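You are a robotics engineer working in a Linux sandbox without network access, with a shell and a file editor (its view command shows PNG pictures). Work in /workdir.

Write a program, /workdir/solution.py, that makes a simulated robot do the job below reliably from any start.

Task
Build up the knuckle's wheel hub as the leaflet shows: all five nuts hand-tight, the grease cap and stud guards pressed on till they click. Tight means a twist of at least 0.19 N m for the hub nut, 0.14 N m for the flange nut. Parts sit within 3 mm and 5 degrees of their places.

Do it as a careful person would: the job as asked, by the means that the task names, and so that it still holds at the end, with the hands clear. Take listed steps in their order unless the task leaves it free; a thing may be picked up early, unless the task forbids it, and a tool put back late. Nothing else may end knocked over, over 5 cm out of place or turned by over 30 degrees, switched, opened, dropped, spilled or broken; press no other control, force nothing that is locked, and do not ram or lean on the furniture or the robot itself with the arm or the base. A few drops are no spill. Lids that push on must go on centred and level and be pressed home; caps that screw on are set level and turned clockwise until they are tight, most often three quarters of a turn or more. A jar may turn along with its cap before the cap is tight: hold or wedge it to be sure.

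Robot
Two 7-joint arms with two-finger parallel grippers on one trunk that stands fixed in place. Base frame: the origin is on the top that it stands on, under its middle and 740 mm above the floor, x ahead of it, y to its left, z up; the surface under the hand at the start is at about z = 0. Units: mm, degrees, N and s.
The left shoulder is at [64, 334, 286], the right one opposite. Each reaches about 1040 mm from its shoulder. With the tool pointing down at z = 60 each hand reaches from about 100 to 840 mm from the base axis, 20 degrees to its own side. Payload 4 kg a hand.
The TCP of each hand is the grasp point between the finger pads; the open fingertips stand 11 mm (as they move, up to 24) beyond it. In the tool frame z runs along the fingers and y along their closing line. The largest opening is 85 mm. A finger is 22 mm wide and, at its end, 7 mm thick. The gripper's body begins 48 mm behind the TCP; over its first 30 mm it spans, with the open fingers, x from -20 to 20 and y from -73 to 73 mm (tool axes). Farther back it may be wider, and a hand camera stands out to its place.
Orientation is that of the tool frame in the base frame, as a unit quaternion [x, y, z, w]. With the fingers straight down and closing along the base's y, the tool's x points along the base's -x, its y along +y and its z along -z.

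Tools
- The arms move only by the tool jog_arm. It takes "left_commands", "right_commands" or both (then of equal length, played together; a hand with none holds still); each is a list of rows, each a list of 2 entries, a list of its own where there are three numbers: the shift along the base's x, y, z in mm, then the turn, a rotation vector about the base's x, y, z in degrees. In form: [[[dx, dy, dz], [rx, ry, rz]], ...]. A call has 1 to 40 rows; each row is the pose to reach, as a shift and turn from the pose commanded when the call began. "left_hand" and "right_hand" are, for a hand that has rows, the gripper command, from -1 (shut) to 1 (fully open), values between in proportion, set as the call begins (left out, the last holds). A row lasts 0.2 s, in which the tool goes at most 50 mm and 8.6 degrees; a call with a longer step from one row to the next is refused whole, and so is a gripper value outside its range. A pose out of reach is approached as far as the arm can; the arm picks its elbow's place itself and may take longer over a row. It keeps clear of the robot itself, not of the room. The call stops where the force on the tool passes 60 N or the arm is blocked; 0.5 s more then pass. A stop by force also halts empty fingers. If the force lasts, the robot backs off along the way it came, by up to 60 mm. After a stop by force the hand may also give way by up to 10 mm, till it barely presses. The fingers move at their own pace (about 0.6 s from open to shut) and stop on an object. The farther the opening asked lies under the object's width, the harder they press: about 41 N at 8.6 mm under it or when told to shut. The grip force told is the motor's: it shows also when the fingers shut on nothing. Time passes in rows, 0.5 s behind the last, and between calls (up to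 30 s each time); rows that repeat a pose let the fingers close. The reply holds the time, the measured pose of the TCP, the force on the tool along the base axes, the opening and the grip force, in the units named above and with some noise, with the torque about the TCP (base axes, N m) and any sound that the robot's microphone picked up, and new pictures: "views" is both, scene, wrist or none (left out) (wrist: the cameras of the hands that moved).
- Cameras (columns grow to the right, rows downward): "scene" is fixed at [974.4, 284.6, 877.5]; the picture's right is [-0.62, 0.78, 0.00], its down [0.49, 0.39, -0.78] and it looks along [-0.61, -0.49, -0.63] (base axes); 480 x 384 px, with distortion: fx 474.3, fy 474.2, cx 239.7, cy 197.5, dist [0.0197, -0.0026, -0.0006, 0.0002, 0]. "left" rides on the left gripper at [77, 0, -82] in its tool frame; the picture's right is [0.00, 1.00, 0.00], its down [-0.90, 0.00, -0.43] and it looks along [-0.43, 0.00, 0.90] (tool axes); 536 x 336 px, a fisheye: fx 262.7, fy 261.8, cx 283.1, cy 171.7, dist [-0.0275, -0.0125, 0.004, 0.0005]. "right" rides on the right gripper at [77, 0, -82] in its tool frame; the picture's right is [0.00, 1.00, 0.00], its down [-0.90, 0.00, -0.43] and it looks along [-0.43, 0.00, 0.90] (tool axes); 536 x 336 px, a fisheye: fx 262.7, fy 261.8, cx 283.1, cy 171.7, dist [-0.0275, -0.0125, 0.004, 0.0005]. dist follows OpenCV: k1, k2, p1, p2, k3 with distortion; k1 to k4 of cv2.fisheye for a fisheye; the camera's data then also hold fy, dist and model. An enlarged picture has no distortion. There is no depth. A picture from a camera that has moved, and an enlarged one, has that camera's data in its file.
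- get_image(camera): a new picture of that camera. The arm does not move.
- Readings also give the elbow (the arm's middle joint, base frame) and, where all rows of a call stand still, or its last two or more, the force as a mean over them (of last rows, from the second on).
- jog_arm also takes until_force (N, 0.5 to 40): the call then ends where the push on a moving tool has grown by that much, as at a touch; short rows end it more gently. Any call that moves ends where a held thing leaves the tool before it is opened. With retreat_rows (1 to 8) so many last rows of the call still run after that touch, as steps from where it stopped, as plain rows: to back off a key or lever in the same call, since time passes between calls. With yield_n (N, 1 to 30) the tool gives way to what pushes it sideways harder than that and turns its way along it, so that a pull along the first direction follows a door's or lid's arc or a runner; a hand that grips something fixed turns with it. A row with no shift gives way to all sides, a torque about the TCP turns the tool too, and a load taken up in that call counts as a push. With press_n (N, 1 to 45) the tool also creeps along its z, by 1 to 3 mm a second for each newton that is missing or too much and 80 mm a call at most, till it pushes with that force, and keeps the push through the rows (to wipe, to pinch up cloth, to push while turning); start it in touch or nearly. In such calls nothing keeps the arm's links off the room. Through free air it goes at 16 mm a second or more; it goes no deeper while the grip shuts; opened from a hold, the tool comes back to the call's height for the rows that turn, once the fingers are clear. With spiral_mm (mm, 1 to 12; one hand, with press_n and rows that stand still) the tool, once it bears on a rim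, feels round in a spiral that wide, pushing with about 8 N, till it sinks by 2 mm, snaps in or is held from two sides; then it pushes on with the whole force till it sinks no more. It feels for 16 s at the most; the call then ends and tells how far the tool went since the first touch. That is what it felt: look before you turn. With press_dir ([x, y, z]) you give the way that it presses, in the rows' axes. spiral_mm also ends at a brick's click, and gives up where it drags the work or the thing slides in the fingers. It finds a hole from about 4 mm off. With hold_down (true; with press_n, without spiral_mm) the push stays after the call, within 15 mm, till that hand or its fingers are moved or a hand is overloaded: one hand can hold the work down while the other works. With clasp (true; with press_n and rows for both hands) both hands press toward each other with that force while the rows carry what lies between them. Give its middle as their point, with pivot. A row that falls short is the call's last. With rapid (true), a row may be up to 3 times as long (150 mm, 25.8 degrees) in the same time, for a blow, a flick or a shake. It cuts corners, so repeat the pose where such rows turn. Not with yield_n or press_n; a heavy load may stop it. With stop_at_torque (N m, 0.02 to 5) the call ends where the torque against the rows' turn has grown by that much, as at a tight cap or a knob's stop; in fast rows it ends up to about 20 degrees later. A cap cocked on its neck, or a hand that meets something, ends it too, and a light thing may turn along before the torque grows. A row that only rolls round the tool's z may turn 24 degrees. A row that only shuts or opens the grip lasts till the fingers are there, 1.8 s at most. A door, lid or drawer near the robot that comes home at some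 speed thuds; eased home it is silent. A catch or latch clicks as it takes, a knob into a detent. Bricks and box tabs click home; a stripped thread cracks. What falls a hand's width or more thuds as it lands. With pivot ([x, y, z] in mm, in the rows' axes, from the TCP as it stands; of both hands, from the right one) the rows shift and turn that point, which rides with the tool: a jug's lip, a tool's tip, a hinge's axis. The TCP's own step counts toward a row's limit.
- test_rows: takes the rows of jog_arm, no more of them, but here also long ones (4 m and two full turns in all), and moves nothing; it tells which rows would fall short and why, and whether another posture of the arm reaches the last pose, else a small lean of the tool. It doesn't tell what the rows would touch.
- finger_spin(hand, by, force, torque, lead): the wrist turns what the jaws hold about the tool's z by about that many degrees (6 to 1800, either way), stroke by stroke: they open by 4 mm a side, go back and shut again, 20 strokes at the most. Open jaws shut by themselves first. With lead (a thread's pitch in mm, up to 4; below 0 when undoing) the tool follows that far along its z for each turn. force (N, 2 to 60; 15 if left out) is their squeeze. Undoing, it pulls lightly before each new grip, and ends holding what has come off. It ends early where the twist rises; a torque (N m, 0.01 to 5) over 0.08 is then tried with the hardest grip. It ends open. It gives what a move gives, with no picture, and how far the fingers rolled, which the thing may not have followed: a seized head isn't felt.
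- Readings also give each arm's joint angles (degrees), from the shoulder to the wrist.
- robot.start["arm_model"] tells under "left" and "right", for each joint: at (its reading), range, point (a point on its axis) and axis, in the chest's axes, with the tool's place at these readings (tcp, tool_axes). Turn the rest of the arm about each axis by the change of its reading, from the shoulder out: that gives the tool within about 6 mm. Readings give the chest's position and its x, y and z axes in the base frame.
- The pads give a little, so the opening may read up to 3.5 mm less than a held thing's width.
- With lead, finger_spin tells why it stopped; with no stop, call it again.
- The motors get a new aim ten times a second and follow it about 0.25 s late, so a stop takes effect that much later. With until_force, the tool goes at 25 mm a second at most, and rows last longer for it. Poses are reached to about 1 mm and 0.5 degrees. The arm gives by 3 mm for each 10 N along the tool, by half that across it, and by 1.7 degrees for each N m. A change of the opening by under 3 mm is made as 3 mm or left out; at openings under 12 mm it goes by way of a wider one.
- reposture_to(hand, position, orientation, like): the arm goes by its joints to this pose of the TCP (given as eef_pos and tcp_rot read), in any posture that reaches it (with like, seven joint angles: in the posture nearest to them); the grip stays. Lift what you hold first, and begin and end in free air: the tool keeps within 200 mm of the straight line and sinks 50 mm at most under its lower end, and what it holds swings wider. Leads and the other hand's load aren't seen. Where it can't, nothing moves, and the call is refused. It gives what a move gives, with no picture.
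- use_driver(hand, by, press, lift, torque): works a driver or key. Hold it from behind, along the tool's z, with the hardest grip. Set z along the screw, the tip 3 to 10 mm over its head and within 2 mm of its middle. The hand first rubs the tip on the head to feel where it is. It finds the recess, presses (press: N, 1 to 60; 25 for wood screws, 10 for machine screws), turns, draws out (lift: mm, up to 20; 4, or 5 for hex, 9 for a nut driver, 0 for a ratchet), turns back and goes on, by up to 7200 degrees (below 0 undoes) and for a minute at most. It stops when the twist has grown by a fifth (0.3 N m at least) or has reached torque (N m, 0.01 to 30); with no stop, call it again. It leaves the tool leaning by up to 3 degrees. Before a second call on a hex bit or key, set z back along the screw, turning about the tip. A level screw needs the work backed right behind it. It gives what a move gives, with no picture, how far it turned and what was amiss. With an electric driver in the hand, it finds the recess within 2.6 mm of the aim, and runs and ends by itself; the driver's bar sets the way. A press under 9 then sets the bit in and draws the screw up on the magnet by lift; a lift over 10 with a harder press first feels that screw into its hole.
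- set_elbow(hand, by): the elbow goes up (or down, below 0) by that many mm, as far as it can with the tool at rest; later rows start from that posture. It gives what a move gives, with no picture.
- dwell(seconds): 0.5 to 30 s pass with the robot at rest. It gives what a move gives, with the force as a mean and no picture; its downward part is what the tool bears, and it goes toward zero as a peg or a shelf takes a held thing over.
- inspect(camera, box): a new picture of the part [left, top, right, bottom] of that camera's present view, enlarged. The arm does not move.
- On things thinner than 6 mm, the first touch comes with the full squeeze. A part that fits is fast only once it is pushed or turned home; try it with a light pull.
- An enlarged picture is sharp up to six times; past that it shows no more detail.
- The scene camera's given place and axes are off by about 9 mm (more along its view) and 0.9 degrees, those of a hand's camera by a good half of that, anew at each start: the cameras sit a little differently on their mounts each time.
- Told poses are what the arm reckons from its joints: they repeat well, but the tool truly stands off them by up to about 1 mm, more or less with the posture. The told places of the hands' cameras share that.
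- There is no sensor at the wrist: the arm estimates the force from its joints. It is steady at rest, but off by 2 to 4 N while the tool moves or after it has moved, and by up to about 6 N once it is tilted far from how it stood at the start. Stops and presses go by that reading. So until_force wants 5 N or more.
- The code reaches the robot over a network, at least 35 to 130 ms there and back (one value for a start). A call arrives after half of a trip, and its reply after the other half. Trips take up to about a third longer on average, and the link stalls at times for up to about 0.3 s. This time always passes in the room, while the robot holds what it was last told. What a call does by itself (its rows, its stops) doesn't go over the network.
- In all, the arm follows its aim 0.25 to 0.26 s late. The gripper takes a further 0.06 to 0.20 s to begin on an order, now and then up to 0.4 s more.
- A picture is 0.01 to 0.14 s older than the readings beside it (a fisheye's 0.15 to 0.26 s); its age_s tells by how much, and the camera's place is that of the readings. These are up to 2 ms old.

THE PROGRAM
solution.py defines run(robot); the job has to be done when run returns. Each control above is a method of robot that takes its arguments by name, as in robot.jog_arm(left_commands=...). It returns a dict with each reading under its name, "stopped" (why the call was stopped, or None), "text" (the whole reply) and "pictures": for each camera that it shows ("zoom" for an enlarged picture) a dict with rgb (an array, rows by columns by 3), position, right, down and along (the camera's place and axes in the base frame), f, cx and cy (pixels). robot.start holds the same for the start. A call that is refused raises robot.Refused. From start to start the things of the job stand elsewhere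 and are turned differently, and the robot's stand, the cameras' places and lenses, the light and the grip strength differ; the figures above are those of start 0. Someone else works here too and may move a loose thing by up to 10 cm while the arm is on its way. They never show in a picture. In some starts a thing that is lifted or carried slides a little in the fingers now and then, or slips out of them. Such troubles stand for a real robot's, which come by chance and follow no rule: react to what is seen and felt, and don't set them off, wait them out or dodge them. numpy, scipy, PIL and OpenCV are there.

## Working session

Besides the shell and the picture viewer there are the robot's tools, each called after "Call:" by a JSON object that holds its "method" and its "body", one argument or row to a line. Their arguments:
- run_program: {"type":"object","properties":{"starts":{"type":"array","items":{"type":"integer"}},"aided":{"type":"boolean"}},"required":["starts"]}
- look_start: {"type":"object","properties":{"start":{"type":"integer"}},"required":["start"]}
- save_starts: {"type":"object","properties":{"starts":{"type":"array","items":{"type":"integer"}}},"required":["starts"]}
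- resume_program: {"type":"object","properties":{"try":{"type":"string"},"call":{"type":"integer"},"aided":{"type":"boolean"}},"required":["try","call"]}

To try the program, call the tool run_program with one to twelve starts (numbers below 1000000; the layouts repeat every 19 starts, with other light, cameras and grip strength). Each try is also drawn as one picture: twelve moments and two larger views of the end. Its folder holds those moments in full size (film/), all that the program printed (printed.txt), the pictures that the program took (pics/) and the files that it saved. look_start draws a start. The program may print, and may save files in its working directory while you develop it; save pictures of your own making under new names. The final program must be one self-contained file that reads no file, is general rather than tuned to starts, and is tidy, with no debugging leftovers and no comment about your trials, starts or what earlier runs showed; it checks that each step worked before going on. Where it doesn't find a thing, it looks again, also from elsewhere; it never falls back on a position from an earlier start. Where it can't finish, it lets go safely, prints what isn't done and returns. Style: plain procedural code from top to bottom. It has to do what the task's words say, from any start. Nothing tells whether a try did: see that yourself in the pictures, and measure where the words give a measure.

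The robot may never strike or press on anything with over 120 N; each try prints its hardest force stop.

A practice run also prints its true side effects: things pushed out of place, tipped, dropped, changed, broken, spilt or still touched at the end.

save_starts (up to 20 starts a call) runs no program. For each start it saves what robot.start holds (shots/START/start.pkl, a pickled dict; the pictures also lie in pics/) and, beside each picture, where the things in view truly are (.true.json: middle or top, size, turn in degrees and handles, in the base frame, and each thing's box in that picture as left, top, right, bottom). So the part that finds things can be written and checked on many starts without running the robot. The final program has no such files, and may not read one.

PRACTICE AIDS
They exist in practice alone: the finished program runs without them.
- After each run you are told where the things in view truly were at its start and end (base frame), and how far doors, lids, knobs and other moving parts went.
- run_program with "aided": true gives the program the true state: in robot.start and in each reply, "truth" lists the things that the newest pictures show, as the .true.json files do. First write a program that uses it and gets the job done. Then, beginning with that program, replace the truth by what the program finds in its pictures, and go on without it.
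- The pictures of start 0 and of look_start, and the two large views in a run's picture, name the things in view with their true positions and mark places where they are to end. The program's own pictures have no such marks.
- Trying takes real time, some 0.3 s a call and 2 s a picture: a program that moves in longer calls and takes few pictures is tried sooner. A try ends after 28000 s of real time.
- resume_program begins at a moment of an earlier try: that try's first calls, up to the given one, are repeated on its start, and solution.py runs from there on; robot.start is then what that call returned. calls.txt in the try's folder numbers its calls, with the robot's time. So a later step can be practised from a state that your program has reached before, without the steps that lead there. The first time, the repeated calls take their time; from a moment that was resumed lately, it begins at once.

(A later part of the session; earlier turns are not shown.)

```bash
cd /workdir; cat src/30_knuckle* src/35_finding*
```

```text
# ---------------------------------------------------------------- finding the knuckle, and the camera's true mount

# The hand's turn and lean, the camera's distance, and the ray of the tool along which the spindle shows.
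KNUCKLE_VIEWS = [(-100, 0, 190, (-0.3, 0, 0.954)), (-30, 0, 260, (0, 0.45, 0.893)), (0, 0, 190, (-0.33, 0, 0.944)),
                 (0, 0, 260, (0, -0.45, 0.893)), (60, 20, 200, (-0.3, 0, 0.954)), (140, 0, 190, (-0.3, 0, 0.954))]


def spot_knuckle(view):
    """The pose of the knuckle by its spindle and studs, or None."""
    camera = view['pose']
    below = camera[:3, 3] + camera[:3, :3] @ [*((268 - view['centre']) / view['f']), 1] * (camera[2, 3] - 260)
    guesses = []
    for yaw in range(-12, 13, 3):
        poses, scores = sweep(view, SPINDLE, upright(0, 0, 0, yaw), grid(below, 130, 1.2), view['fingers'])
        guesses += [(scores[k], poses[k]) for k in (0, 5)]
    fits = [fit(view, SPINDLE, pose, [4, 4, 6, 1, 1, 2], view['fingers'])
            for _, pose in sorted(guesses, key=lambda guess: -guess[0])[:5]]
    pose, agreement = max(fits, key=lambda result: result[1])
    return pose if agreement > 0.4 else None


def solve_mount(sightings, knuckle):
    """The camera's mount and the knuckle's pose that explain all sightings (tool pose, knuckle in the camera)."""
    def guess(x):
        return (world['mount'] @ frame(x[:3], Rot.from_rotvec(x[3:6], degrees=True).as_matrix()),
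                upright(knuckle[0, 3] + x[6], knuckle[1, 3] + x[7], x[8], heading(knuckle[:3, 0]) + x[9]))

    def misses(x):
        mount, pose = guess(x)
        errors = [np.linalg.inv(pose) @ hand @ mount @ seen for hand, seen in sightings]
        return np.concatenate([np.r_[(placed(e, 260 * Z) - 260 * Z) / [0.4, 0.4, 0.6],
                                     Rot.from_matrix(e[:3, :3]).as_rotvec(degrees=True) / [0.2, 0.2, 0.1]]
                               for e in errors] + [x / [6, 6, 6, 1, 1, 1, 20, 20, 0.3, 3]])

    return guess(least_squares(misses, np.zeros(10), loss='soft_l1').x)


def find_knuckle():
    """Finds the knuckle, and from several views of its spindle the camera's true mount."""
    for x, y in ((310, -255), (310, -410), (310, -100), (430, -300), (310, -560)):
        visit(frame([x, y, 470], facing_down(0)))
        first = look(box=[153, 0, 413, 215])
        knuckle = spot_knuckle(first)
        if knuckle is not None:
            break
    else:
        raise RuntimeError('the knuckle is not to be seen')
    sightings = [(first['tool'], np.linalg.inv(first['pose']) @ knuckle)]
    for yaw, lean, distance, ray in KNUCKLE_VIEWS:
        pose = camera_pose(placed(knuckle, 260 * Z), distance, facing_down(yaw, lean), ray)
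        arrive(arc(tool(), pose) + [pose] * 2, within=5)
        view = look(placed(knuckle, SPINDLE['hull'] * [1.25, 1.25, 1]))
        seen = sweep(view, SPINDLE, knuckle, grid([0, 0], 16, 0.6), view['fingers'])[0][0]
        for reach in (3, 1):
            seen, agreement = fit(view, SPINDLE, seen, [4, 4, 6, 1, 1, 1], view['fingers'], reach)
        if agreement > 0.3:
            sightings.append((view['tool'], np.linalg.inv(view['pose']) @ seen))
            world['mount'], knuckle = solve_mount(sightings, knuckle)
    if len(sightings) < 4:
        raise RuntimeError('the spindle does not show clearly enough')
    world['knuckle'] = knuckle
    return first


# ---------------------------------------------------------------- finding the loose things

LARGE = ('shield', 'bearing', 'hub')
SEARCHES = [('grey', LARGE), ('grey', ('cap', 'flange nut') + FIXTURES), ('bright', ('washer',)),
            ('gold', ('bush', 'hub nut', 'guard')), ('red', ('seal',)), ('blue', ('sensor',))]


def bench_under(view, pixels):
    """Where the rays through the pixels meet the bench."""
    camera = view['pose']
    rays = np.concatenate([(pixels - view['centre']) / view['f'], np.ones_like(pixels[..., :1])], -1) @ camera[:3, :3].T
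    return camera[:2, 3] + rays[..., :2] * camera[2, 3] / np.maximum(-rays[..., 2:], 0.3)


def pixels_of(view):
    rows, columns = view['rgb'].shape[:2]
    return np.stack(np.meshgrid(np.arange(columns), np.arange(rows)), -1).astype(float)


def hues(view):
    """Redness, yellowness and brightness of each pixel."""
    return view['tone'] @ np.array([[1, 0, 1 / 3], [-1, 1, 1 / 3], [0, -1, 1 / 3]], np.float32)


def blocked(view):
    """The pixels in which the bench is out of sight for good."""
    spots = bench_under(view, pixels_of(view))
    beyond = ((spots < BENCH[0]) | (spots > BENCH[1])).any(2)
    bodies = [(KNUCKLE, world['knuckle']), (SPINDLE, world['knuckle']), (TRUNK, np.eye(4))]
    bodies += [(SHAPES[part['kind']], part['pose']) for part in fitted]
    return np.any([beyond, view['fingers']] + [shape_mask(view, *body) for body in bodies], 0)


def learn_wood(view):
    """Takes the bench's colour as the measure for all other colours."""
    world['wood'] = np.median(hues(view)[~blocked(view) & ~shape_mask(view, PLATE, world['knuckle'])], 0)


def colours(view):
    if 'colours' not in view:
        red, yellow, bright = (hues(view) - world['wood']).transpose(2, 0, 1)
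        grey = (yellow < -0.09) & (yellow > -0.45) & (red > -0.3)
        view['colours'] = {'grey': grey, 'bright': grey & (bright > -0.22),
                           'gold': (yellow > 0.13) & (red < 0.35), 'yellow': yellow > 0.4,
                           'red': (red > 0.2) & (yellow < 0.2), 'blue': yellow < -0.42}
    return view['colours']


def resting_axes(shape, tilt):
    """The ways in which a thing can lie at a tilt, in steps fine enough for matching its outline."""
    period = shape['period'] if tilt % 180 == 0 else 360
    count = max(1, round(period / np.clip(700 / shape['size'].max(), 6, 20)))
    return [turn(Z, yaw) @ turn(Y, tilt) for yaw in np.linspace(0, period, count, False)]


def laid(shape, axes, spot, level):
    """The pose of a thing that rests at that level with its middle over the spot."""
    return frame([*(spot - (axes @ shape['middle'])[:2]), level - (shape['hull'] @ axes[2]).min()], axes)


def stencil(shape, pose, eye, cell):
    """The thing's outline as the eye sees it on the bench, weighted against a band round it, and its corner."""
    points = placed(pose, np.vstack([shape['painted'], shape['skin'][shape['skin'][:, 2] >= shape.get('bare', 0)]]))
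    flat = eye[:2] + (points[:, :2] - eye[:2]) * eye[2] / (eye[2] - points[:, 2:])
    corner = flat.min(0) - 2 * cell
    cells = np.round((flat - corner) / cell).astype(int)
    inner = np.zeros(cells.max(0) + 3, np.uint8)
    inner[cells[:, 0], cells[:, 1]] = 1
    inner = cv2.morphologyEx(inner, cv2.MORPH_CLOSE, np.ones((3, 3)))
    band = cv2.dilate(inner, np.ones((5, 5))) - inner
    return (inner / inner.sum() - band / band.sum()).astype(np.float32), corner


def likeness(view, shape, axes, spot, level, signs, cell, half):
    """The pose within half of the spot whose outline best matches the signed colour mask, and how well (up to 1)."""
    eye = view['pose'][:3, 3]
    pose = laid(shape, axes, spot, level)
    weights, corner = stencil(shape, pose, eye, cell)
    count = int(half / cell)
    low = corner - count * cell
    to_view = np.array([[view['f'], 0, view['centre'][0]], [0, view['f'], view['centre'][1]], [0, 0, 1]]) @ view['pose'][:3, :3].T
    patch = cv2.warpPerspective(signs, to_view @ np.c_[cell * Y, cell * X, [*low, 0] - eye],
                                (weights.shape[1] + 2 * count, weights.shape[0] + 2 * count), flags=cv2.WARP_INVERSE_MAP | 1)
    scores = cv2.matchTemplate(patch, weights, cv2.TM_CCORR)
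    best = np.array(np.unravel_index(scores.argmax(), scores.shape))
    shrink = 1 - placed(pose, shape['middle'])[2] / eye[2]
    return shifted(pose, [*((best - count) * cell * shrink), 0]), float(scores.max())


def level_at(spot):
    """The height on which a thing with its middle over the spot rests."""
    for thing in things:
        if 'level' in SHAPES[thing['kind']] and np.linalg.norm(thing['pose'][:2, 3] - spot) < 20:
            return SHAPES[thing['kind']]['level']
    return 10.0 * solid_at(PLATE, placed(np.linalg.inv(world['knuckle']), [[*spot, 5]]))[0]


def outline_match(view, shape, pose, hidden):
    """How well the thing's colour fills its outline and ends there, up to 1."""
    scale = view['f'] / np.linalg.norm(placed(pose, shape['middle']) - view['pose'][:3, 3])
    lumps = [placed(pose, lump) for lump in shape['lumps'] if lump[:, 2].max() > shape.get('bare', 0)]
    band = outline_mask(view, lumps, int(1 + 2.5 * scale)) & ~outline_mask(view, lumps, 1) & ~hidden
    colour = colours(view)[shape['colour']]
    filled = lookup(np.where(hidden, np.nan, colour), project(view, placed(pose, shape['painted'])), np.nan)
    return np.nansum(filled) / (np.isfinite(filled).sum() + 1) - (colour & band).sum() / (band.sum() + 1)


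def share_in_sight(view, shape, pose, hidden):
    return 1 - lookup(hidden, project(view, placed(pose, shape['filling'][::5])), True).mean()


def snapped(view, shape, pose, hidden):
    """The pose nearby, shifted and turned a little, at which the edges of a large thing agree best."""
    side = np.cross(Z, pose[:3, 2])
    tilts = (-10, -5, 0, 5, 10) if np.linalg.norm(side) > 0.2 else (0,)
    spins = [yaw * Z + 0.8 * tilt * side + roll * pose[:3, 2] for yaw in (-8, -4, 0, 4, 8) for tilt in tilts for roll in tilts]
    return sweep(view, shape, pose, grid([0, 0], 10, 1.25), hidden, spins)[0][0]


def examine(view, kind, pose, hidden):
    """Fits a resting thing to the view. Its score is about 1.6 where it is right and under 1.25 where it is wrong."""
    shape = SHAPES[kind]
    tipped = 10 < angle_between(pose[:3, 2], Z) < 170
    pose, agreement = fit(view, shape, pose, [4, 4, 4, 8, 8, 10] if tipped else [4, 4, 2, 0.3, 0.3, 10], hidden, 3.0)
    shown = share_in_sight(view, shape, pose, hidden)
    distance = np.linalg.norm(placed(pose, shape['middle']) - view['pose'][:3, 3])
    outline = outline_match(view, shape, pose, hidden)
    return dict(kind=kind, pose=pose, score=agreement + outline - 0.08 * (pose[2, 2] < 0.9), outline=outline,
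                shown=shown, sharpness=shown ** 3 / distance)


def guesses_for(view, kind, blob, hidden):
    """The likeliest poses of a thing of that kind in a blob of its colour, one or two for each way to rest."""
    shape, eye = SHAPES[kind], view['pose'][:3, 3]
    spots = bench_under(view, np.argwhere(blob)[:, ::-1].astype(float))
    extent = np.ptp(spots, axis=0).max()
    if extent < 0.6 * shape['size'][:2].max():
        return []
    spot = eye[:2] + ((spots.min(0) + spots.max(0)) / 2 - eye[:2]) * (1 - shape['size'][2] / 2 / eye[2])
    cell = max(1.5, shape['size'].max() / 40)
    signs = np.where(hidden, 0, (blob & colours(view)[shape['colour']]) - 0.5).astype(np.float32)
    signs = cv2.GaussianBlur(signs, (0, 0), 0.3 * cell * view['f'] / eye[2])
    guesses = []
    for tilt in shape['rests']:
        rough = [likeness(view, shape, axes, spot, 0.0, signs, cell, extent / 2) for axes in resting_axes(shape, tilt)]
        for pose, _ in sorted(rough, key=lambda guess: -guess[1])[:3]:
            middle = placed(pose, shape['middle'])[:2]
            guesses.append(likeness(view, shape, pose[:3, :3], middle, level_at(middle), signs, cell, 10))
    best = max(score for _, score in guesses)
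    poses = [pose for pose, score in guesses if score > max(0.38, best - 0.15)]
    return [snapped(view, shape, pose, hidden) for pose in poses] if kind in LARGE + FIXTURES else poses


def blobs_of(view, colour, hidden):
    mask = cv2.morphologyEx((colours(view)[colour] & ~hidden).astype(np.uint8), cv2.MORPH_OPEN, np.ones((4, 4)))
    count, labels, sizes, _ = cv2.connectedComponentsWithStats(cv2.dilate(mask, np.ones((3, 3))))
    least = 130 * (view['f'] / view['pose'][2, 3]) ** 2
    return [labels == k for k in range(1, count) if sizes[k, cv2.CC_STAT_AREA] > least]


def explain(view, blob, kinds, hidden, rivals=()):
    """The thing that accounts for most of a blob, or None."""
    found = [examine(view, kind, pose, hidden) for kind in kinds for pose in guesses_for(view, kind, blob, hidden)]
    return max([thing for thing in [*found, *rivals] if thing['score'] > 1.3 and thing['shown'] > 0.6], default=None,
               key=lambda thing: (thing['score'] - 1.2) * thing['shown']
               * np.sqrt(shape_mask(view, SHAPES[thing['kind']], thing['pose']).sum()))


def forget(thing):
    things[:] = [other for other in things if other is not thing]


def top_of(thing):
    return placed(thing['pose'], SHAPES[thing['kind']]['hull'])[:, 2].max()


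def overlap(thing, other):
    """The share of a thing that lies inside another one."""
    points = placed(np.linalg.inv(other['pose']) @ thing['pose'], SHAPES[thing['kind']]['filling'][::5])
    return solid_at(SHAPES[other['kind']], points).mean()


def covered(view, kinds):
    """What is out of sight or already accounted for, when things of these kinds are sought."""
    hidden = view['blocked'].copy()
    for thing in things:
        if thing['kind'] in LARGE + kinds or not (kinds == LARGE or thing['kind'] in FIXTURES + ('washer',)):
            hidden |= shape_mask(view, SHAPES[thing['kind']], thing['pose'])
    return hidden


def check_known(view):
    """Drops the things that are no longer where they were, and looks anew at those that now show more sharply."""
    hidden = view['blocked']
    for thing in sorted(things, key=top_of, reverse=True):
        shape = SHAPES[thing['kind']]
        if share_in_sight(view, shape, thing['pose'], hidden) > 0.75:
            again = examine(view, thing['kind'], thing['pose'], hidden)
            sharper = again['sharpness'] > 1.1 * thing['sharpness']
            if again['score'] < (0.8 if thing['kind'] in FIXTURES else 1.1) and (sharper or again['outline'] < 0.25):
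                forget(thing)
                continue
            if sharper or again['score'] > thing['score'] + 0.15:
                kinds = next(kinds for _, kinds in SEARCHES if thing['kind'] in kinds)
                blob = shape_mask(view, shape, again['pose'], 8) & ~hidden
                thing.update(explain(view, blob, kinds, hidden, [again]) or {})
        mouths = [placed(thing['pose'], lumps_of(hole)[0][24:]) for hole in shape['holes'] if thing['kind'] in FIXTURES]
        hidden = hidden | shape_mask(view, SHAPES[thing['kind']], thing['pose']) & ~outline_mask(view, mouths, 0)


def take_stock(view):
    """Brings the list of things up to date with a view."""
    view['blocked'] = blocked(view)
    check_known(view)
    for colour, kinds in SEARCHES:
        blobs = blobs_of(view, colour, covered(view, kinds))
        while blobs:
            blob = blobs.pop()
            thing = explain(view, blob, kinds, covered(view, kinds))
            if thing and all(overlap(thing, other) < 0.25 or other['score'] < thing['score'] for other in things):
                things[:] = [other for other in things if overlap(other, thing) < 0.25] + [thing]
                blobs += blobs_of(view, colour, covered(view, kinds) | ~blob)
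```

```bash
cd /workdir; cat src/40_planning*
```

```text
# ---------------------------------------------------------------- planning grasps and ways

def low_to_high(points):
    return points[np.argsort(points[:, 2])]


def surroundings(*ignored):
    """Points on everything that the arm must keep clear of, from low to high."""
    bodies = [(shape, world['knuckle']) for shape in (KNUCKLE, SPINDLE, PLATE)]
    bodies += [(TRUNK, np.eye(4)), (IDLE_ARM, frame(shoulder() * [1, -1, 1]))]
    bodies += [(SHAPES[thing['kind']], thing['pose']) for thing in things + fitted
               if not any(thing is other for other in ignored)]
    points = low_to_high(np.vstack([placed(pose, shape['skin']) for shape, pose in bodies]))
    tall = points[(points[:, 2] > 150) & (np.hypot(*(points - shoulder())[:, :2].T) > 80)]
    return dict(points=points, tree=cKDTree(points), tall=cKDTree(tall))


def box_corners(pose, boxes):
    return placed(pose, [(x, y, z) for box in boxes for x in box[:, 0] for y in box[:, 1] for z in box[:, 2]])


def hand_room(pose, width, points):
    """The least distance of the hand from the points, less an allowance for all but the fingers; 20 at most."""
    boxes = gripper_boxes(width)
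    lows = pose[2, 3] + (boxes * pose[2, :3]).min(1).sum(1)
    body = boxes[:, 1, 2] < -10
    local = (points[np.searchsorted(points[:, 2], lows.min() - 24):] - pose[:3, 3]) @ pose[:3, :3]
    local = local[(np.abs(local[:, 1]) < 100) & (np.abs(local[:, 0] - 22) < 105) & (local[:, 2] > -WRIST_TO_TCP)]
    wrist = np.hypot(*local[local[:, 2] < -95, :2].T).min(initial=99) - 44
    room = min(20.0, min(lows[body].min(), wrist) - world['spare'])
    for (low, high), spare in zip(boxes, world['spare'] * body):
        near = local[(local[:, 2] > low[2] - 24) & (local[:, 2] < high[2] + 24)]
        outside = np.maximum(np.maximum(low - near, near - high), 0)
        room = min(room, np.sqrt(np.einsum('ij,ij->i', outside, outside).min(initial=999)) - spare)
    return room


def arm_room(pose, scene, load):
    """The lesser of the room to the joint limits (degrees) and of the arm's links to tall things and the load (mm)."""
    margin = joints_for(pose)[1]
    if margin <= 0:
        return margin
    elbow = elbow_of(pose)
    links = np.vstack([np.linspace(shoulder(), elbow, 14)[3:], np.linspace(elbow, wrist_of(pose), 12)])
    room = min(margin - 3, scene['tall'].query(links, distance_upper_bound=100)[0].min() - 52 - world['spare'])
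    return room if load is None else min(room, cdist(links, placed(pose, load[::4])).min(initial=200) - 85)


def crowding(room):
    """The cost of passing with so little room."""
    return np.inf if room < 1 else max(0.0, 6 / room - 0.5)


def way_cost(poses, width, scene, load=None, bound=np.inf):
    """The cost of the tightest place on a way. A load is a cloud of points in the tool's frame."""
    cost = 0.0
    for pose in poses[::4] + poses[2::4] + poses[1::2]:
        room = min(arm_room(pose, scene, load), hand_room(pose, width, scene['points']))
        if load is not None:
            room = min(room, scene['tree'].query(placed(pose, load), distance_upper_bound=30)[0].min(initial=30) - 2)
        cost = max(cost, crowding(room))
        if cost >= bound:
            return np.inf
    return cost


def load_of(kind, held):
    skin = SHAPES[kind]['skin']
    return placed(held, skin[::1 + len(skin) // 500])


def way_out(grasp, kind, held, scene, bound, outlet=None):
    """The best way up from a grasp to its perch, and its cost. Its first three steps lift the part, which comes off
    the knuckle by its outlet; then it may draw back or aside. The open fingers pass the resting part on this way."""
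    width, load = GRIPS[kind][2] + 10, load_of(kind, held)
    own = low_to_high(placed(grasp @ held, SHAPES[kind]['skin']))
    back = [-far * grasp[:3, 2] for far in (70, 130)]
    sides = [np.r_[side, up] for far, up in ((50, 25), (110, 25), (30, 150)) for side in circle(far, 8)]
    starts = [(30 * Z if outlet is None else outlet, [np.zeros(3), *back, *sides])]
    if outlet is None and level_at((grasp @ held)[:2, 3]) != SHAPES['hub holder']['level']:
        starts += [(up * Z, back) for up in (12, 3)]
    free = load[scene['tree'].query(placed(grasp, load))[0] > 8] if outlet is None else None
    least = way_cost([grasp], width, scene, bound=bound) if hand_room(grasp, width, own) > 0.3 else np.inf
    best = None
    for up, escapes in starts if least < bound else ():
        lift = [shifted(grasp, up * k / 3) for k in (1, 2, 3)]
        lifting = max(least, way_cost(lift, width, scene, free, bound))
        for escape in escapes if all(hand_room(pose, width, own) > 0.3 for pose in lift) else ():
            extra = np.linalg.norm(escape) / 300 + max(0, 25 - np.linalg.norm(up)) / 30
            if lifting + extra >= bound:
                continue
            aside = line(lift[-1], shifted(lift[-1], escape), 15)
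            rest = aside[-1:] + arc(aside[-1], perch(aside[-1]), 22)
            cost = max(lifting, way_cost(aside[:-1], width, scene, free, bound - extra))
            cost = max(cost, way_cost(rest, width, scene, load, (bound - extra) * np.isfinite(cost))) + extra
            if cost < bound and all(hand_room(pose, width, own) > 0.3 for pose in aside + rest[:4]):
                best, bound = [grasp] + lift + aside[:-1] + rest, cost
    return best, bound


def needs_righting(thing, grasp):
    """The hub is too heavy to be lifted aslant by its top."""
    axis = thing['pose'][:3, 2]
    return thing['kind'] == 'hub' and 'outlet' not in thing and axis[2] < 0.94 and axis @ grasp[:3, 2] < -0.35


def way_upright(thing, grasp, scene):
    """The poses that roll the tipped hub upright on the rim of its barrel, and the way up from there or None."""
    rim = low_to_high(placed(thing['pose'], np.c_[circle(18, 72), np.zeros(72)]))[0]
    spin = Rot.from_matrix(tipping(thing['pose'][:3, 2], Z)).as_rotvec()
    roll = [frame(rim, Rot.from_rotvec(spin * k / 10).as_matrix()) @ frame(-rim) @ grasp for k in range(1, 11)]
    held, skin = np.linalg.inv(grasp) @ thing['pose'], SHAPES['hub']['skin']
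    clear = way_cost(roll[2:], GRIPS['hub'][2], scene, placed(held, skin[skin[:, 2] > 20])) < 3
    return roll, way_out(roll[-1], 'hub', held, scene, 10.0)[0] if clear else None


def variants_of(thing, pads, from_above):
    """Other places of the finger pads on a small part, each with its extra cost: off centre, higher, canted, at an end."""
    tips, waist, width, _ = GRIPS[thing['kind']]
    axis, length = thing['pose'][:3, 2], SHAPES[thing['kind']]['size'][2]
    variants = [(1.5, shifted(pads, side * pads[:3, 1] + abs(side * pads[2, 1]) * Z)) for side in (3, -3)]
    if from_above and thing['kind'] != 'washer':
        variants += [(1.5, shifted(pads, side * np.cross(pads[:3, 1], axis))) for side in (5, -5)]
        variants += [(1.5, shifted(pads, 0.7 * (waist - tips) * axis))]
        variants += [(abs(cant) / 8, shifted(pads, abs(cant) / 4 * axis) @ frame(axes=turn(X, cant)))
                     for cant in (12, -12, 24, -24) if width < 25]
    height, half = (pads[:3, 3] - thing['pose'][:3, 3]) @ axis, 11 * np.abs(axis @ pads[:3, [0, 2]]).sum()
    ends = [(7, length - 7 + half)] if from_above else [(hold, hold - half) for hold in (16, 6, 3)]
    return variants + [(2.5 + 15 / hold, shifted(pads, (end - height) * axis)) for hold, end in ends if length > 20]


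def grasps_of(thing):
    """Tool poses that hold a thing without touching what it rests on, each with a cost for being awkward."""
    kind = thing['kind']
    tips, waist, width, places = GRIPS[kind]
    floor = 1.0 + 10.0 * (level_at(placed(thing['pose'], SHAPES[kind]['middle'])[:2]) == 10)
    fingers, back = gripper_boxes(width)[:4], frame((11 - tip_reach(width)) * Z)
    grasps = []
    for (x, y, yaw), lean in product(places, range(-180, 180, 5)):
        axes = facing_down(yaw, lean)
        slant = angle_between(thing['pose'][:3, :3] @ axes[:, 2], -Z)
        incline = abs(thing['pose'][2, :3] @ axes[:, 1])
        if slant > 68 or incline > 0.3:
            continue
        cost = slant / 60 + max(0, slant - 50) / 10 + abs(lean) / 25 + 0.3 * (lean != 0) + 3 * incline
        cost += abs(wrapped(yaw - 30, 60) * (kind in NUTS) + wrapped(yaw, 90) * (kind == 'hub')) / 30
        if kind == 'shield':
            cost += abs(wrapped(heading([x, y]) - 130)) / 60
        if kind == 'washer' and lean:  # only the fingers' low corners catch it
            x, y = 9.5 * np.sign(axes[2, 0]) * axes[:2, 0] - 11 * axes[:2, 2]
            cost += 1.5
        from_above = thing['pose'][2, 2] > 0.35 and abs(lean) < 70
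        height = tips + 11 * (abs(axes[2, 2]) + abs(axes[2, 0])) if from_above else waist
        pads = thing['pose'] @ frame([x, y, height], axes)
        for extra, option in [(0.0, pads)] + ([] if kind in LARGE else variants_of(thing, pads, from_above)):
            rise = max(0.0, floor - (option @ back)[2, 3] - (fingers * option[2, :3]).min(1).sum(1).min())
            if rise < 12:
                grasps.append((cost + extra, shifted(option, rise * Z) @ back))
    return grasps


def ways_to_pinch(thing):
    """Ways up from a bush that lies in the holder's bore, where only the fingers' corners reach its head, end to end.
    Their first eight steps lift it out."""
    axis, scene = thing['pose'][:3, 2], surroundings(thing)
    up = turn(np.cross(axis, Z), 90) @ axis
    for lean, sign in product((30, -30, 45, -45, 20, -20), (1, -1)):
        along = turn(axis, lean) @ -up
        axes = np.c_[np.cross(sign * axis, along), sign * axis, along]
        corner = [-9 * np.sign(axes[2, 0]), 0, tip_reach(PINCH)]
        pinch = frame(placed(thing['pose'], 25 * Z) + 6 * up - axes @ corner, axes)
        clear = shifted(pinch, 16 * up + 30 * Z)
        way = [shifted(pinch, 2 * k * up) for k in range(9)] + [clear] + arc(clear, perch(clear), 22)
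        if way_cost(way[8:], PINCH, scene) < 2:
            yield way


def shortfall(kind, held):
    """How far above its seat a part must stay for the fingers to keep off what lies round the seat."""
    tips, _, width, _ = GRIPS[kind]
    ledge = 3.4 if kind == 'washer' else tips - 1
    return max(0.0, ledge - box_corners(np.linalg.inv(held), gripper_boxes(width)[:2])[:, 2].min())


def hover_height(seat):
    """How far above its seat a part is clear of the spindle, the stud or the hole that takes it."""
    on_spindle = np.linalg.norm(seat[:2, 3] - world['knuckle'][:2, 3]) < 10
    return 300 - seat[2, 3] if on_spindle else 30.0


def way_in(kind, seat, held, scene, roll=0.0):
    """The best way up from a seat with the part held like this and the wrist near that roll, the seat as turned
    for it, and the cost."""
    width = GRIPS[kind][2] + 8
    serves = held[2, 2] < -0.6 and shortfall(kind, held) < 15
    options = []
    for spin in range(0, 360, SHAPES[kind]['period'] if kind in LARGE else 15) if serves else ():
        turned = seat @ upright(0, 0, 0, spin)
        low = turned @ upright(0, 0, shortfall(kind, held)) @ np.linalg.inv(held)
        options.append((abs(arm_terms(low)[5] - roll) / 400 + angle_between(low[:3, 2], -Z) / 200, turned, low))
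    best, bound = (None, None), 6.0
    for extra, turned, low in sorted(options, key=lambda option: option[0]):
        if extra >= bound:
            break
        rise = line(low, turned @ upright(0, 0, hover_height(seat)) @ np.linalg.inv(held), 15)
        cost = way_cost([low] + rise, width, scene, bound=4 * (bound - extra)) / 4
        rest = arc(rise[-1], perch(rise[-1]), 30)
        cost = extra + max(cost, way_cost(rest, width, scene, load_of(kind, held), (bound - extra) * np.isfinite(cost)))
        if cost < bound:
            best, bound = ([low] + rise + rest, turned), cost
    return *best, bound


def plan_pick(thing, seat, allowed, ignored=()):
    """The best way up from a grasp of a thing, or None. Grasps that also serve for its seat (if any) come first."""
    kind, scene = thing['kind'], surroundings(thing, *ignored)
    options = [(cost + abs(arm_terms(grasp)[5]) / 1000, grasp) for cost, grasp in grasps_of(thing)]
    best, bound, seat_costs = None, 30.0, {}
    for cost, grasp in sorted(options, key=lambda option: option[0]):
        if cost + min(seat_costs.values(), default=0) >= bound - 0.05:
            break
        held = np.linalg.inv(grasp) @ thing['pose']
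        if joints_for(grasp)[1] < 4 or not allowed(grasp):
            continue
        way, tightness = way_out(grasp, kind, held, scene, bound - cost, thing.get('outlet'))
        if way is None or needs_righting(thing, grasp) and way_upright(thing, grasp, scene)[1] is None:
            continue
        key = tuple(np.round(held[:3, :3] if kind in LARGE else held[:3, 2], 1).ravel())
        if key not in seat_costs:
            seat_costs[key] = 0.0 if seat is None else way_in(kind, seat, held, scene)[2]
        if cost + tightness + seat_costs[key] < bound:
            best, bound = way, cost + tightness + seat_costs[key]
    return best


def plan_set_down(kind, held):
    """The way up from a free spot of the bench where the held part can rest as upright as may be, or None."""
    shape, scene, roll = SHAPES[kind], surroundings(), arm_terms(tool())[5]
    spots = np.array([(x, y) for x in range(160, 440, 25) for y in range(-760, 260, 25)], float)
    room = np.minimum(cKDTree(scene['points'][:, :2]).query(spots)[0], BENCH[1, 0] - spots[:, 0])
    merit = np.minimum(room, 70 + shape['size'].max() / 2) - 0.04 * np.linalg.norm(spots - tool()[:2, 3], axis=1)
    fingers = box_corners(np.linalg.inv(held), gripper_boxes(GRIPS[kind][2] + 10)[:4])
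    for tilt, bound in product(sorted({*shape['rests'], *(-tilt for tilt in shape['rests'])}, key=abs), (0.3, 1.5)):
        axes = turn(Y, tilt) @ turn(Z, -heading(held[2, :3] + 0.05 * held[0, :3]))
        drop = max(0.0, (shape['hull'] @ axes[2]).min() - (fingers @ axes[2]).min())
        for spot in spots[np.argsort(-merit)[:60:4]] if (axes @ held[2, :3])[2] < -0.55 and drop < 20 else ():
            rests = [laid(shape, turn(Z, yaw) @ axes, spot, drop) for yaw in range(0, 360, 30)]
            for rest in sorted(rests, key=lambda rest: abs(arm_terms(rest @ np.linalg.inv(held))[5] - roll)):
                next_grasp = frame([*spot, 40], facing_down(heading(-rest[:3, 2]), -45 * (0 < abs(tilt) < 180)))
                way = way_cost([next_grasp], 50, scene) < 0.1 and way_out(rest @ np.linalg.inv(held), kind, held, scene, bound)[0]
                if way:
                    return way
    return None


def plan_carry(kind, held, way, goal):
    """A short and low way for the held part: from a pose of the way that it comes up by, over an apex to the goal."""
    scene, load, width = surroundings(), load_of(kind, held), GRIPS[kind][2] + 2
    options = []
    for k, above, part, turned in product({*range(0, len(way), 3), len(way) - 1}, (10, 30, 60, 110, 200, 330),
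                                          (1.0, 0.8, 0.6, 0.4, 0.2, 0.0), (1.0, 0.5, 0.0)):
        over = shifted(goal, above * Z)
        apex = np.r_[way[k][:2, 3] + part * (over[:2, 3] - way[k][:2, 3]), max(over[2, 3], way[k][2, 3])]
        corners = np.array([way[0][:3, 3], way[k][:3, 3], apex, over[:3, 3], goal[:3, 3]])
        heights = (corners[1:, 2] + corners[:-1, 2]) / 2 + 2 * np.maximum(corners[1:, 0] - 430, 0)
        if apex[2] < 480:
            options.append((np.linalg.norm(np.diff(corners, axis=0), axis=1) @ heights - turned, k, apex, over, turned))
    for _, k, apex, over, turned in sorted(options, key=lambda option: option[0]):
        apex = frame(apex, pose_from((1 - turned) * arm_terms(way[k]) + turned * arm_terms(over))[:3, :3])
        if way_cost([apex, over, way[k]], width, scene, load, 0.3) < 0.3:
            route = arc(way[k], apex, 25, straight=True) + arc(apex, over, 25, straight=True)
            if way_cost(route, width, scene, load, 0.3) < 0.3:
                return way[:k + 1] + route + line(over, goal, 25)
    return way + arc(way[-1], perch(goal)) + arc(perch(goal), goal)
```

```bash
cd /workdir; cat src/50_steps* src/60_run*
```

```text
# ---------------------------------------------------------------- the leaflet's steps

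# The parts in their order, each with its seat in the knuckle's frame; the guards' seats turn with the hub.
STEPS = ([('bush', upright(*at, 205)) for at in EARS]
         + [('sensor', frame([-41, 87, 237], turn(Z, 114.5) @ turn(Y, 31)) @ upright(0, 0, -19)),
            ('shield', upright(0, 0, 229, 90)), ('bearing', upright(0, 0, 207, 90))]
         + [('flange nut', upright(*at, 237.3)) for at in STUDS]
         + [('seal', upright(0, 0, 251)), ('hub', upright(0, 0, 212)), ('washer', upright(0, 0, 276)),
            ('hub nut', upright(0, 0, 279)), ('cap', upright(0, 0, 276))]
         + [('guard', upright(*at, 265.5)) for at in WHEEL_STUDS])
SUNK = {'bush': 20, 'sensor': 14, 'bearing': 25, 'hub': 48}
THREAD = 9.0
TORQUE = {'flange nut': 0.25, 'hub nut': 0.3}
CLICKING = ('cap', 'guard')


# ---------------------------------------------------------------- searching

# Places of the hand (x, y, z, turn, lean) from which its camera sees the whole bench.
SURVEY = [(480, -300, 400, 5, 5), (330, -560, 400, -40, 0), (400, -640, 400, -45, 0), (260, -770, 400, -65, 0),
          (190, -640, 400, -70, 0), (190, -270, 400, 100, 0), (180, -90, 400, 60, 0), (170, 130, 400, 75, 0),
          (410, 110, 390, 52, 0), (430, -60, 400, 35, 0), (300, -90, 360, 80, 15)]


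def survey_poses():
    return [frame([x, y, z], facing_down(yaw, lean)) for x, y, z, yaw, lean in SURVEY]


def side_poses(thing=None):
    """Poses that look at the bench from other sides, under the knuckle, and from straight over a thing."""
    scene = surroundings()
    poses = [camera_pose(np.r_[at, 0], 470, facing_down(heading(at - world['knuckle'][:2, 3]), 15))
             for at in circle(100, 8, world['knuckle'][:2, 3])]
    poses += [frame([x, y, z], facing_down(yaw - 70, 10)) for x, y, z, yaw, _ in SURVEY]
    poses += [camera_pose(thing['pose'][:3, 3], 220, facing_down(yaw), Z) for yaw in range(-120, 180, 60) if thing]
    return [pose for pose in poses if way_cost([pose] + arc(pose, perch(pose)), 85, scene) < 0.1]


def scan(pose):
    visit(pose)
    take_stock(look(box=[173, 0, 393, 210]))


def loose(kind):
    return [thing for thing in things if thing['kind'] == kind]


def missing(kind):
    """How many parts of this kind are neither fitted nor known to lie somewhere."""
    return sum(step[0] == kind for step in STEPS) - sum(part['kind'] == kind for part in things + fitted)


def search(kind):
    """Looks over the bench, outward from where the last trouble was, till no part of this kind is missing."""
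    for poses in (survey_poses, side_poses):
        for pose in sorted(poses(), key=lambda pose: gap(pose, world['trouble'])[0]) if missing(kind) > 0 else ():
            scan(pose)
            if missing(kind) <= 0:
                return


def surround(kind, pose, margin):
    """Points round a part, for framing a picture."""
    hull = SHAPES[kind]['hull']
    hull = placed(pose, hull[np.hypot(hull[:, 0], hull[:, 1]) < 70])
    return np.vstack([hull + margin * side for side in (X, Y, -X, -Y)])


def bore_is_open(view, pose):
    """Whether the dark gap between the hub and the spindle shows where the washer would cover it."""
    shade = np.where(shape_mask(view, SPINDLE, upright(*pose[:2, 3]), 0), np.nan, view['tone'].mean(2))
    inner, outer = (lookup(shade, project(view, placed(pose, np.c_[circle(radius, 90), np.full(90, 1.5)])), np.nan)
                    for radius in (10.3, 14))
    return np.nanmedian(outer) - np.nanmedian(inner) > 0.6


def on_seat(kind, seat):
    """Looks at a seat. Gives the pose of the part that stands on or over it, or None."""
    shape = dict(SHAPES[kind], sunk=SUNK.get(kind, -1))
    eye = camera_pose(placed(seat, shape['middle']), 200, facing_down(0, 10))
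    visit(shifted(eye, max(0.0, 345 - eye[2, 3]) * Z))
    view = look(surround(kind, seat, 25))
    shifts = np.vstack([grid([0, 0], 1.5, 0.75) + height * Z for height in np.arange(-3, 28, 0.75)]) @ seat[:3, :3].T
    twists = range(-30, 30, 6) if kind in NUTS else range(-45, 45, 3) if kind == 'hub' else (0,)
    guesses = [seat] + sweep(view, shape, seat, shifts, view['fingers'], np.outer(twists, seat[:3, 2]), 60)[0][::10]
    fits = [fit(view, shape, guess, [1, 1, 2, 2, 2, 4], view['fingers'], 1.5) for guess in guesses]
    pose, agreement = max(fits, key=lambda result: result[1])
    world['agreement'] = agreement
    return None if agreement < 0.38 or kind == 'washer' and bore_is_open(view, pose) else pose


# ---------------------------------------------------------------- taking a part and setting it down

def holds(kind=None):
    """Whether the fingers are shut on something, and as wide apart as that kind of part needs."""
    if reading('gripper_force') <= 3:
        act('dwell', seconds=1)
    narrow = 1.5 if kind in (None, 'bush', 'sensor', 'shield') else 0.7 * GRIPS[kind][2] - 1
    return reading('gripper_force') > 3 and narrow < reading('opening') < (GRIPS[kind][2] + 4 if kind else 85)


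def release(kind):
    set_jaws(GRIPS[kind][2] + 8)
    world['held'] = None


def about_pads(kind, rotation):
    """A rotation about the middle of the finger pads, in the tool's frame."""
    pads = (tip_reach(GRIPS[kind][2]) - 11) * Z
    return frame(pads, rotation) @ frame(-pads)


def squared_up(kind, held):
    """How a part sits once the shutting fingers have turned it parallel to them."""
    return about_pads(kind, tipping(held[:3, 2], held[:3, 2] * [1, 0, 1])) @ held


def grip(thing, way):
    """Goes gently down the last of a way, shuts the fingers on the thing and lifts it a little.
    Gives its pose in the tool's frame."""
    kind, grasp = thing['kind'], way[0]
    forget(thing)
    if follow(way[:index_at(way, 18)][::-1] + [grasp], until_force=14):
        raise RuntimeError(f'the fingers touched something at the {kind}')
    if kind == 'washer' and level_at(grasp[:2, 3]) != SHAPES['washer rest']['level']:
        follow([tool()] * 4, press_n=8, press_dir=[0, 0, -1])  # it is only caught with the fingertips on its ground
    set_jaws(0)
    if not holds(kind):
        set_jaws(GRIPS[kind][2] + 10)
        raise RuntimeError(f'the {kind} is not in the fingers')
    held = squared_up(kind, np.linalg.inv(tool()) @ thing['pose'])
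    held[1, 3] = squared_up(kind, np.linalg.inv(grasp) @ thing['pose'])[1, 3] if kind == 'shield' else 0.0
    world['held'] = kind, held
    roll, way = way_upright(thing, grasp, surroundings()) if needs_righting(thing, grasp) else ([], way)
    world['way'] = roll + way
    arrive(roll + way[1:4], within=5)
    return held


def pick(thing, seat, way):
    """Takes a thing, after a close look at it on the way down. Gives its pose in the tool's frame."""
    kind, first = thing['kind'], way[0]
    world['tried'].append(first)
    enter(way, index_at(way, 75), GRIPS[kind][2] + 10, within=5)
    if 'outlet' not in thing:
        thing['sharpness'] = 0.0
        take_stock(look(surround(kind, thing['pose'], 45)))
    if not any(thing is other for other in loose(kind)):
        raise RuntimeError(f'the {kind} is no longer where it was')
    way = plan_pick(thing, seat, lambda grasp: max(gap(grasp, first)) < 22)
    if way is None:
        raise RuntimeError(f'the {kind} does not lie as it seemed')
    world['way'], near = way, index_at(way, 18)
    arrive(way[near:max(near + 1, len(way) - len(ahead(way, tool())))][::-1], within=1.0)
    return in_hand(kind, grip(thing, way))


def fit_held(view, kind, guess):
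    """The held part's pose near a guess, and how well it agrees with the view."""
    shape, axes = SHAPES[kind], view['tool'][:3, :3]
    shifts = grid([0, 0], 9, 0.75)[:, [0, 2, 1]] @ axes.T
    twists = range(-30, 30, 10) if kind in NUTS else (0,)
    spins = [tilt * axes[:, 1] + twist * guess[:3, 2] for tilt in range(-15, 16, 3) for twist in twists]
    starts = [guess] + sweep(view, shape, guess, shifts, view['fingers'], spins)[0][::5]
    fits = [fit(view, shape, start, [2, 0.3, 1.5, 0.5, 3, 3], view['fingers'], 1.5, axes) for start in starts]
    return max(fits, key=lambda result: result[1] - 0.01 * gap(result[0], guess)[0])


def in_hand(kind, held):
    """Where the part truly sits in the hand. Its distance from the camera is believed only if clearly changed."""
    shape, hand = SHAPES[kind], tool()
    if not holds(kind):
        raise RuntimeError(f'the {kind} has slipped out')
    view = look(surround(kind, hand @ held, 14))
    pose, agreement = fit_held(view, kind, hand @ held)
    for swing in (20, -20, 40, -40, 60, -60) if agreement < 0.4 else ():
        other = fit_held(view, kind, hand @ about_pads(kind, turn(Y, swing)) @ held)
        if other[1] > max(0.4, agreement + 0.05):
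            pose, agreement = other
    ray = placed(pose, shape['middle']) - view['pose'][:3, 3]
    ray /= np.linalg.norm(ray)
    doubt = np.clip((placed(pose, shape['middle']) - placed(hand @ held, shape['middle'])) @ ray, -1.2, 1.2)
    world['agreement'] = agreement
    if agreement < 0.27:
        raise RuntimeError(f'the {kind} does not sit in the fingers as it should')
    world['held'] = kind, np.linalg.inv(hand) @ shifted(pose, -doubt * ray)
    return world['held'][1]


def carry(kind, held, way, goal):
    """Takes the held part to a pose on another way."""
    route = plan_carry(kind, held, ahead(world['way'], tool()), goal)
    world['way'] = route + ahead(way, goal)
    arrive(route, within=5)
    world['way'] = way


def set_down(kind, held):
    """Lays the held part on a free spot of the bench."""
    way = plan_set_down(kind, held)
    if way is None:
        raise RuntimeError(f'there is no room to set the {kind} down')
    carry(kind, held, way, way[3])
    follow(line(way[3], shifted(way[0], -2 * Z), 4), until_force=8)
    things.append(dict(kind=kind, pose=tool() @ held, score=1.3, sharpness=0.0))
    release(kind)


def untried(grasp):
    return sum(max(gap(grasp, other)) < 10 for other in world['tried']) < 2


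def plan_for(hand, thing, ignored=()):
    world['hand'] = hand
    way = plan_pick(thing, None, untried, ignored)
    world['hand'] = 'right'
    return way


def pass_across(thing):
    """Has the left arm move a thing to a free spot, if it can grasp it. Gives whether it did."""
    way = plan_for('left', thing)
    if way:
        world['tried'].append(way[0])
        change_hand('left')
        enter(way, index_at(way, 18), GRIPS[thing['kind']][2] + 10, within=1.0)
        set_down(thing['kind'], grip(thing, way))
    return way is not None


def fish_out(thing):
    """Moves a bush that lies in the holder's bore to a free spot, if the fingers get at it. Gives whether they did."""
    sunk = thing['kind'] == 'bush' and level_at(thing['pose'][:2, 3] + 15 * thing['pose'][:2, 2]) == SHAPES['hub holder']['level']
    way = next((way for way in ways_to_pinch(thing) if untried(way[0])), None) if sunk else None
    if way is None:
        return False
    world['tried'].append(way[0])
    thing['studied'] = False
    enter(way, 8, PINCH, within=0.8)
    down = (way[0] - way[1])[:3, 3] / 2
    follow(way[7::-1] + [shifted(way[0], 2 * down)], until_force=6)
    if (way[0] - tool())[:3, 3] @ down > 1.5:
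        follow([tool()] * 2, press_n=8, spiral_mm=2.5, press_dir=down.tolist())
    set_jaws(0)
    if not holds():
        raise RuntimeError('the bush is not in the fingers')
    forget(thing)
    world['held'] = 'bush', np.linalg.inv(way[0]) @ thing['pose']
    arrive(way[2:10], within=5)
    set_down(*world['held'])
    return True


def clear_round(thing):
    """Moves aside a part that keeps the hands from a thing, if there is one. Gives whether it did."""
    others = [other for other in things if other is not thing and other['kind'] in GRIPS]
    blocked_way = plan_for('right', thing, others) or plan_for('left', thing, others)
    for other in others if blocked_way else ():
        points = low_to_high(placed(other['pose'], SHAPES[other['kind']]['skin']))
        room = min(hand_room(pose, GRIPS[thing['kind']][2] + 10, points) for pose in blocked_way)
        way = plan_pick(other, None, untried) if room < 2 else None
        if way:
            set_down(other['kind'], pick(other, None, way))
            return True
    return False


def free_up(thing):
    """Takes one measure for a thing that the right hand cannot grasp: a better look, a pinch, the left arm,
    or a neighbour moved aside."""
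    if not thing.get('studied'):
        thing.update(studied=True, sharpness=0.0)
        for pose in sorted(side_poses(thing), key=lambda pose: gap(pose, thing['pose'])[0])[:2]:
            scan(pose)
        return
    if not (fish_out(thing) or pass_across(thing) or clear_round(thing)):
        thing['studied'] = False
        raise LookupError(f"there is no way to grasp the {thing['kind']}")


def fetch(kind, seat):
    """Picks up a part of this kind, and gives its pose in the tool's frame; or makes one easier to grasp."""
    search(kind)
    if not loose(kind):
        raise LookupError(f'no {kind} is to be seen')
    for thing in sorted(loose(kind), key=lambda thing: ('outlet' not in thing, -thing['pose'][2, 2].round(1))):
        way = plan_pick(thing, seat, untried)
        if way:
            return pick(thing, seat, way)
    return free_up(thing)


# ---------------------------------------------------------------- fitting a part

def standing(seat, pose):
    """How far a part stands above its seat and beside it, and by how much it is tilted."""
    offset = placed(np.linalg.inv(seat), pose[:3, 3])
    return offset[2], np.hypot(*offset[:2]), angle_between(seat[:3, 2], pose[:3, 2])


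def insert(kind, seat, held):
    """Lowers the held part from over its seat, feeling for the hole where it catches, and always with a nut."""
    axis = seat[:3, 2]
    hover = seat @ upright(0, 0, hover_height(seat))
    for _ in range(3):
        held = in_hand(kind, held)
        arrive(line(tool(), hover @ np.linalg.inv(held), 15) + [hover @ np.linalg.inv(held)], within=1.0)
        for feel in (True, False):
            goal = max(shortfall(kind, held), THREAD * (kind in NUTS))
            follow(line(tool(), shifted(tool(), (goal - 3 - standing(seat, tool() @ held)[0]) * axis), 4), until_force=10)
            held = in_hand(kind, held)
            low = standing(seat, tool() @ held)[0] < goal + (5 if kind in CLICKING + LARGE else 2)
            if low and not (feel and kind in NUTS):
                return
            if feel:
                follow([tool()] * 2, press_n=12, spiral_mm=4, press_dir=(-axis).tolist())
        arrive(line(tool(), shifted(tool(), (hover_height(seat) - standing(seat, tool() @ held)[0]) * axis), 15), within=5)
    raise RuntimeError(f'the {kind} does not go onto its seat')


def place(kind, seat, held):
    """Puts the held part on its seat, or on the bench if it needs another grasp for that."""
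    way, seat, _ = way_in(kind, seat, held, surroundings(), arm_terms(tool())[5])
    if way is None:
        return set_down(kind, held)
    world['visited'] = True
    carry(kind, held, way, seat @ upright(0, 0, hover_height(seat)) @ np.linalg.inv(held))
    world['clicked'] = False
    insert(kind, seat, held)
    if kind in CLICKING:
        follow([tool()] * 10, press_n=28, press_dir=(-seat[:3, 2]).tolist())
    release(kind)


def tighten(kind, pose):
    """Takes a nut on its thread straight from above, and runs it down till it is hand-tight."""
    width = GRIPS[kind][2] + 9
    way = way_in(kind, pose, np.linalg.inv(frame([0, 0, 5.5 + tip_reach(width)], FLIP)), surroundings())[0]
    if way is None:
        raise RuntimeError(f'the hand cannot get at the {kind}')
    enter(way, 1, width, within=1.0)
    if follow(line(way[1], way[0], 4), until_force=12):
        raise RuntimeError(f'the fingers touched something at the {kind}')
    for _ in range(5):
        if act('finger_spin', hand='right', by=1080, lead=1.5, torque=TORQUE[kind])['stopped']:
            break
    world['tight'] = 'torque asked for' in readings['text']


def advance(kind, seat):
    """Takes a step of the leaflet one stage further, by what is seen on the seat. Gives the part's pose once it is home."""
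    pose = on_seat(kind, seat) if world['visited'] else None
    if pose is not None:
        height, beside, tilt = standing(seat, pose)
        fast = world['tight'] if kind in NUTS else world['clicked'] or kind not in CLICKING
        in_line = beside < 6 and tilt < max(4, 280 / SHAPES[kind]['size'].max())
        if in_line:
            pose = frame(placed(seat, height * Z), tipping(pose[:3, 2], seat[:3, 2]) @ pose[:3, :3])
        if in_line and fast and height < (5 if kind in LARGE else 3.8):
            return pose
        if in_line and kind in NUTS and height < THREAD + 3.5:
            return tighten(kind, pose)
        things[:] = [thing for thing in things if 'outlet' not in thing]
        things.append(dict(kind=kind, pose=pose, outlet=max(30, hover_height(seat) - height) * seat[:3, 2],
                           score=1.3, sharpness=0.0))
    held = fetch(kind, seat)
    return None if held is None else place(kind, seat, held)


def recover():
    """Gets the hand empty, and the right one to a perch."""
    if world['held'] and holds():
        set_down(*world['held'])
    world['held'] = None
    change_hand('right')
    leave()


def install(kind, seat):
    """Does one step of the leaflet, going on from whatever goes wrong."""
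    world.update(visited=False, clicked=False, tight=False, tried=[], held=None, spare=SPARE)
    dead_ends = 0
    for _ in range(26):
        try:
            recover()
            pose = advance(kind, seat)
        except (RuntimeError, LookupError, world['robot'].Refused) as trouble:
            print(f'Going on after trouble with the {kind}: {trouble}')
            world['trouble'] = tool()
            if isinstance(trouble, LookupError):
                dead_ends += 1
                world['spare'] = 0.0
            if dead_ends > 3:
                break
            continue
        if pose is not None:
            twist = heading((seat[:3, :3].T @ pose[:3, :3])[:, 0]) if kind in ('hub',) + NUTS else 0.0
            fitted.append(dict(kind=kind, pose=seat @ upright(0, 0, 0, twist)))
            return
    raise RuntimeError(f'the {kind} could not be fitted')


def seat_of(kind, seat):
    """A step's seat in the base frame. The hub is looked at once more before the cap hides its middle."""
    hub = next((part for part in fitted if part['kind'] == 'hub'), None)
    if kind == 'cap':
        pose = on_seat('hub', hub['pose'])
        if pose is not None:
            hub['pose'] = upright(*hub['pose'][:3, 3], heading(pose[:3, 0]))
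    if kind == 'guard':
        return upright(*hub['pose'][:2, 3], 0, heading(hub['pose'][:3, 0])) @ seat
    return world['knuckle'] @ seat


def prepare(robot):
    axes = Rot.from_matrix(np.array([[0, 1, 0], [-0.9033, 0, -0.429], [-0.429, 0, 0.9033]]).T).as_matrix()
    world.update(mount=frame([77, 0, -82], axes), lens=robot.start['pictures']['right'])
    world['hand'] = 'left'
    reposture(parking())
    world['hand'] = 'right'
    reposture(frame([310, -255, 470], facing_down(0)))
    world['trouble'] = tool()
    learn_wood(find_knuckle())
    for pose in survey_poses():
        scan(pose)


def let_go():
    """Leaves the hands empty and clear."""
    try:
        recover()
    except (RuntimeError, world['robot'].Refused) as trouble:
        print(f'The hand could not be put away: {trouble}')
        if world['held']:
            release(world['held'][0])


def run(robot):
    world.update(robot=robot, held=None, way=[])
    readings.update(robot.start)
    try:
        prepare(robot)
        for kind, seat in STEPS:
            install(kind, seat_of(kind, seat))
        print('The hub is built up.')
    except (RuntimeError, robot.Refused) as trouble:
        print(f'Giving up, as {trouble}. Not fitted:', ', '.join(kind for kind, _ in STEPS[len(fitted):]))
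    let_go()
```

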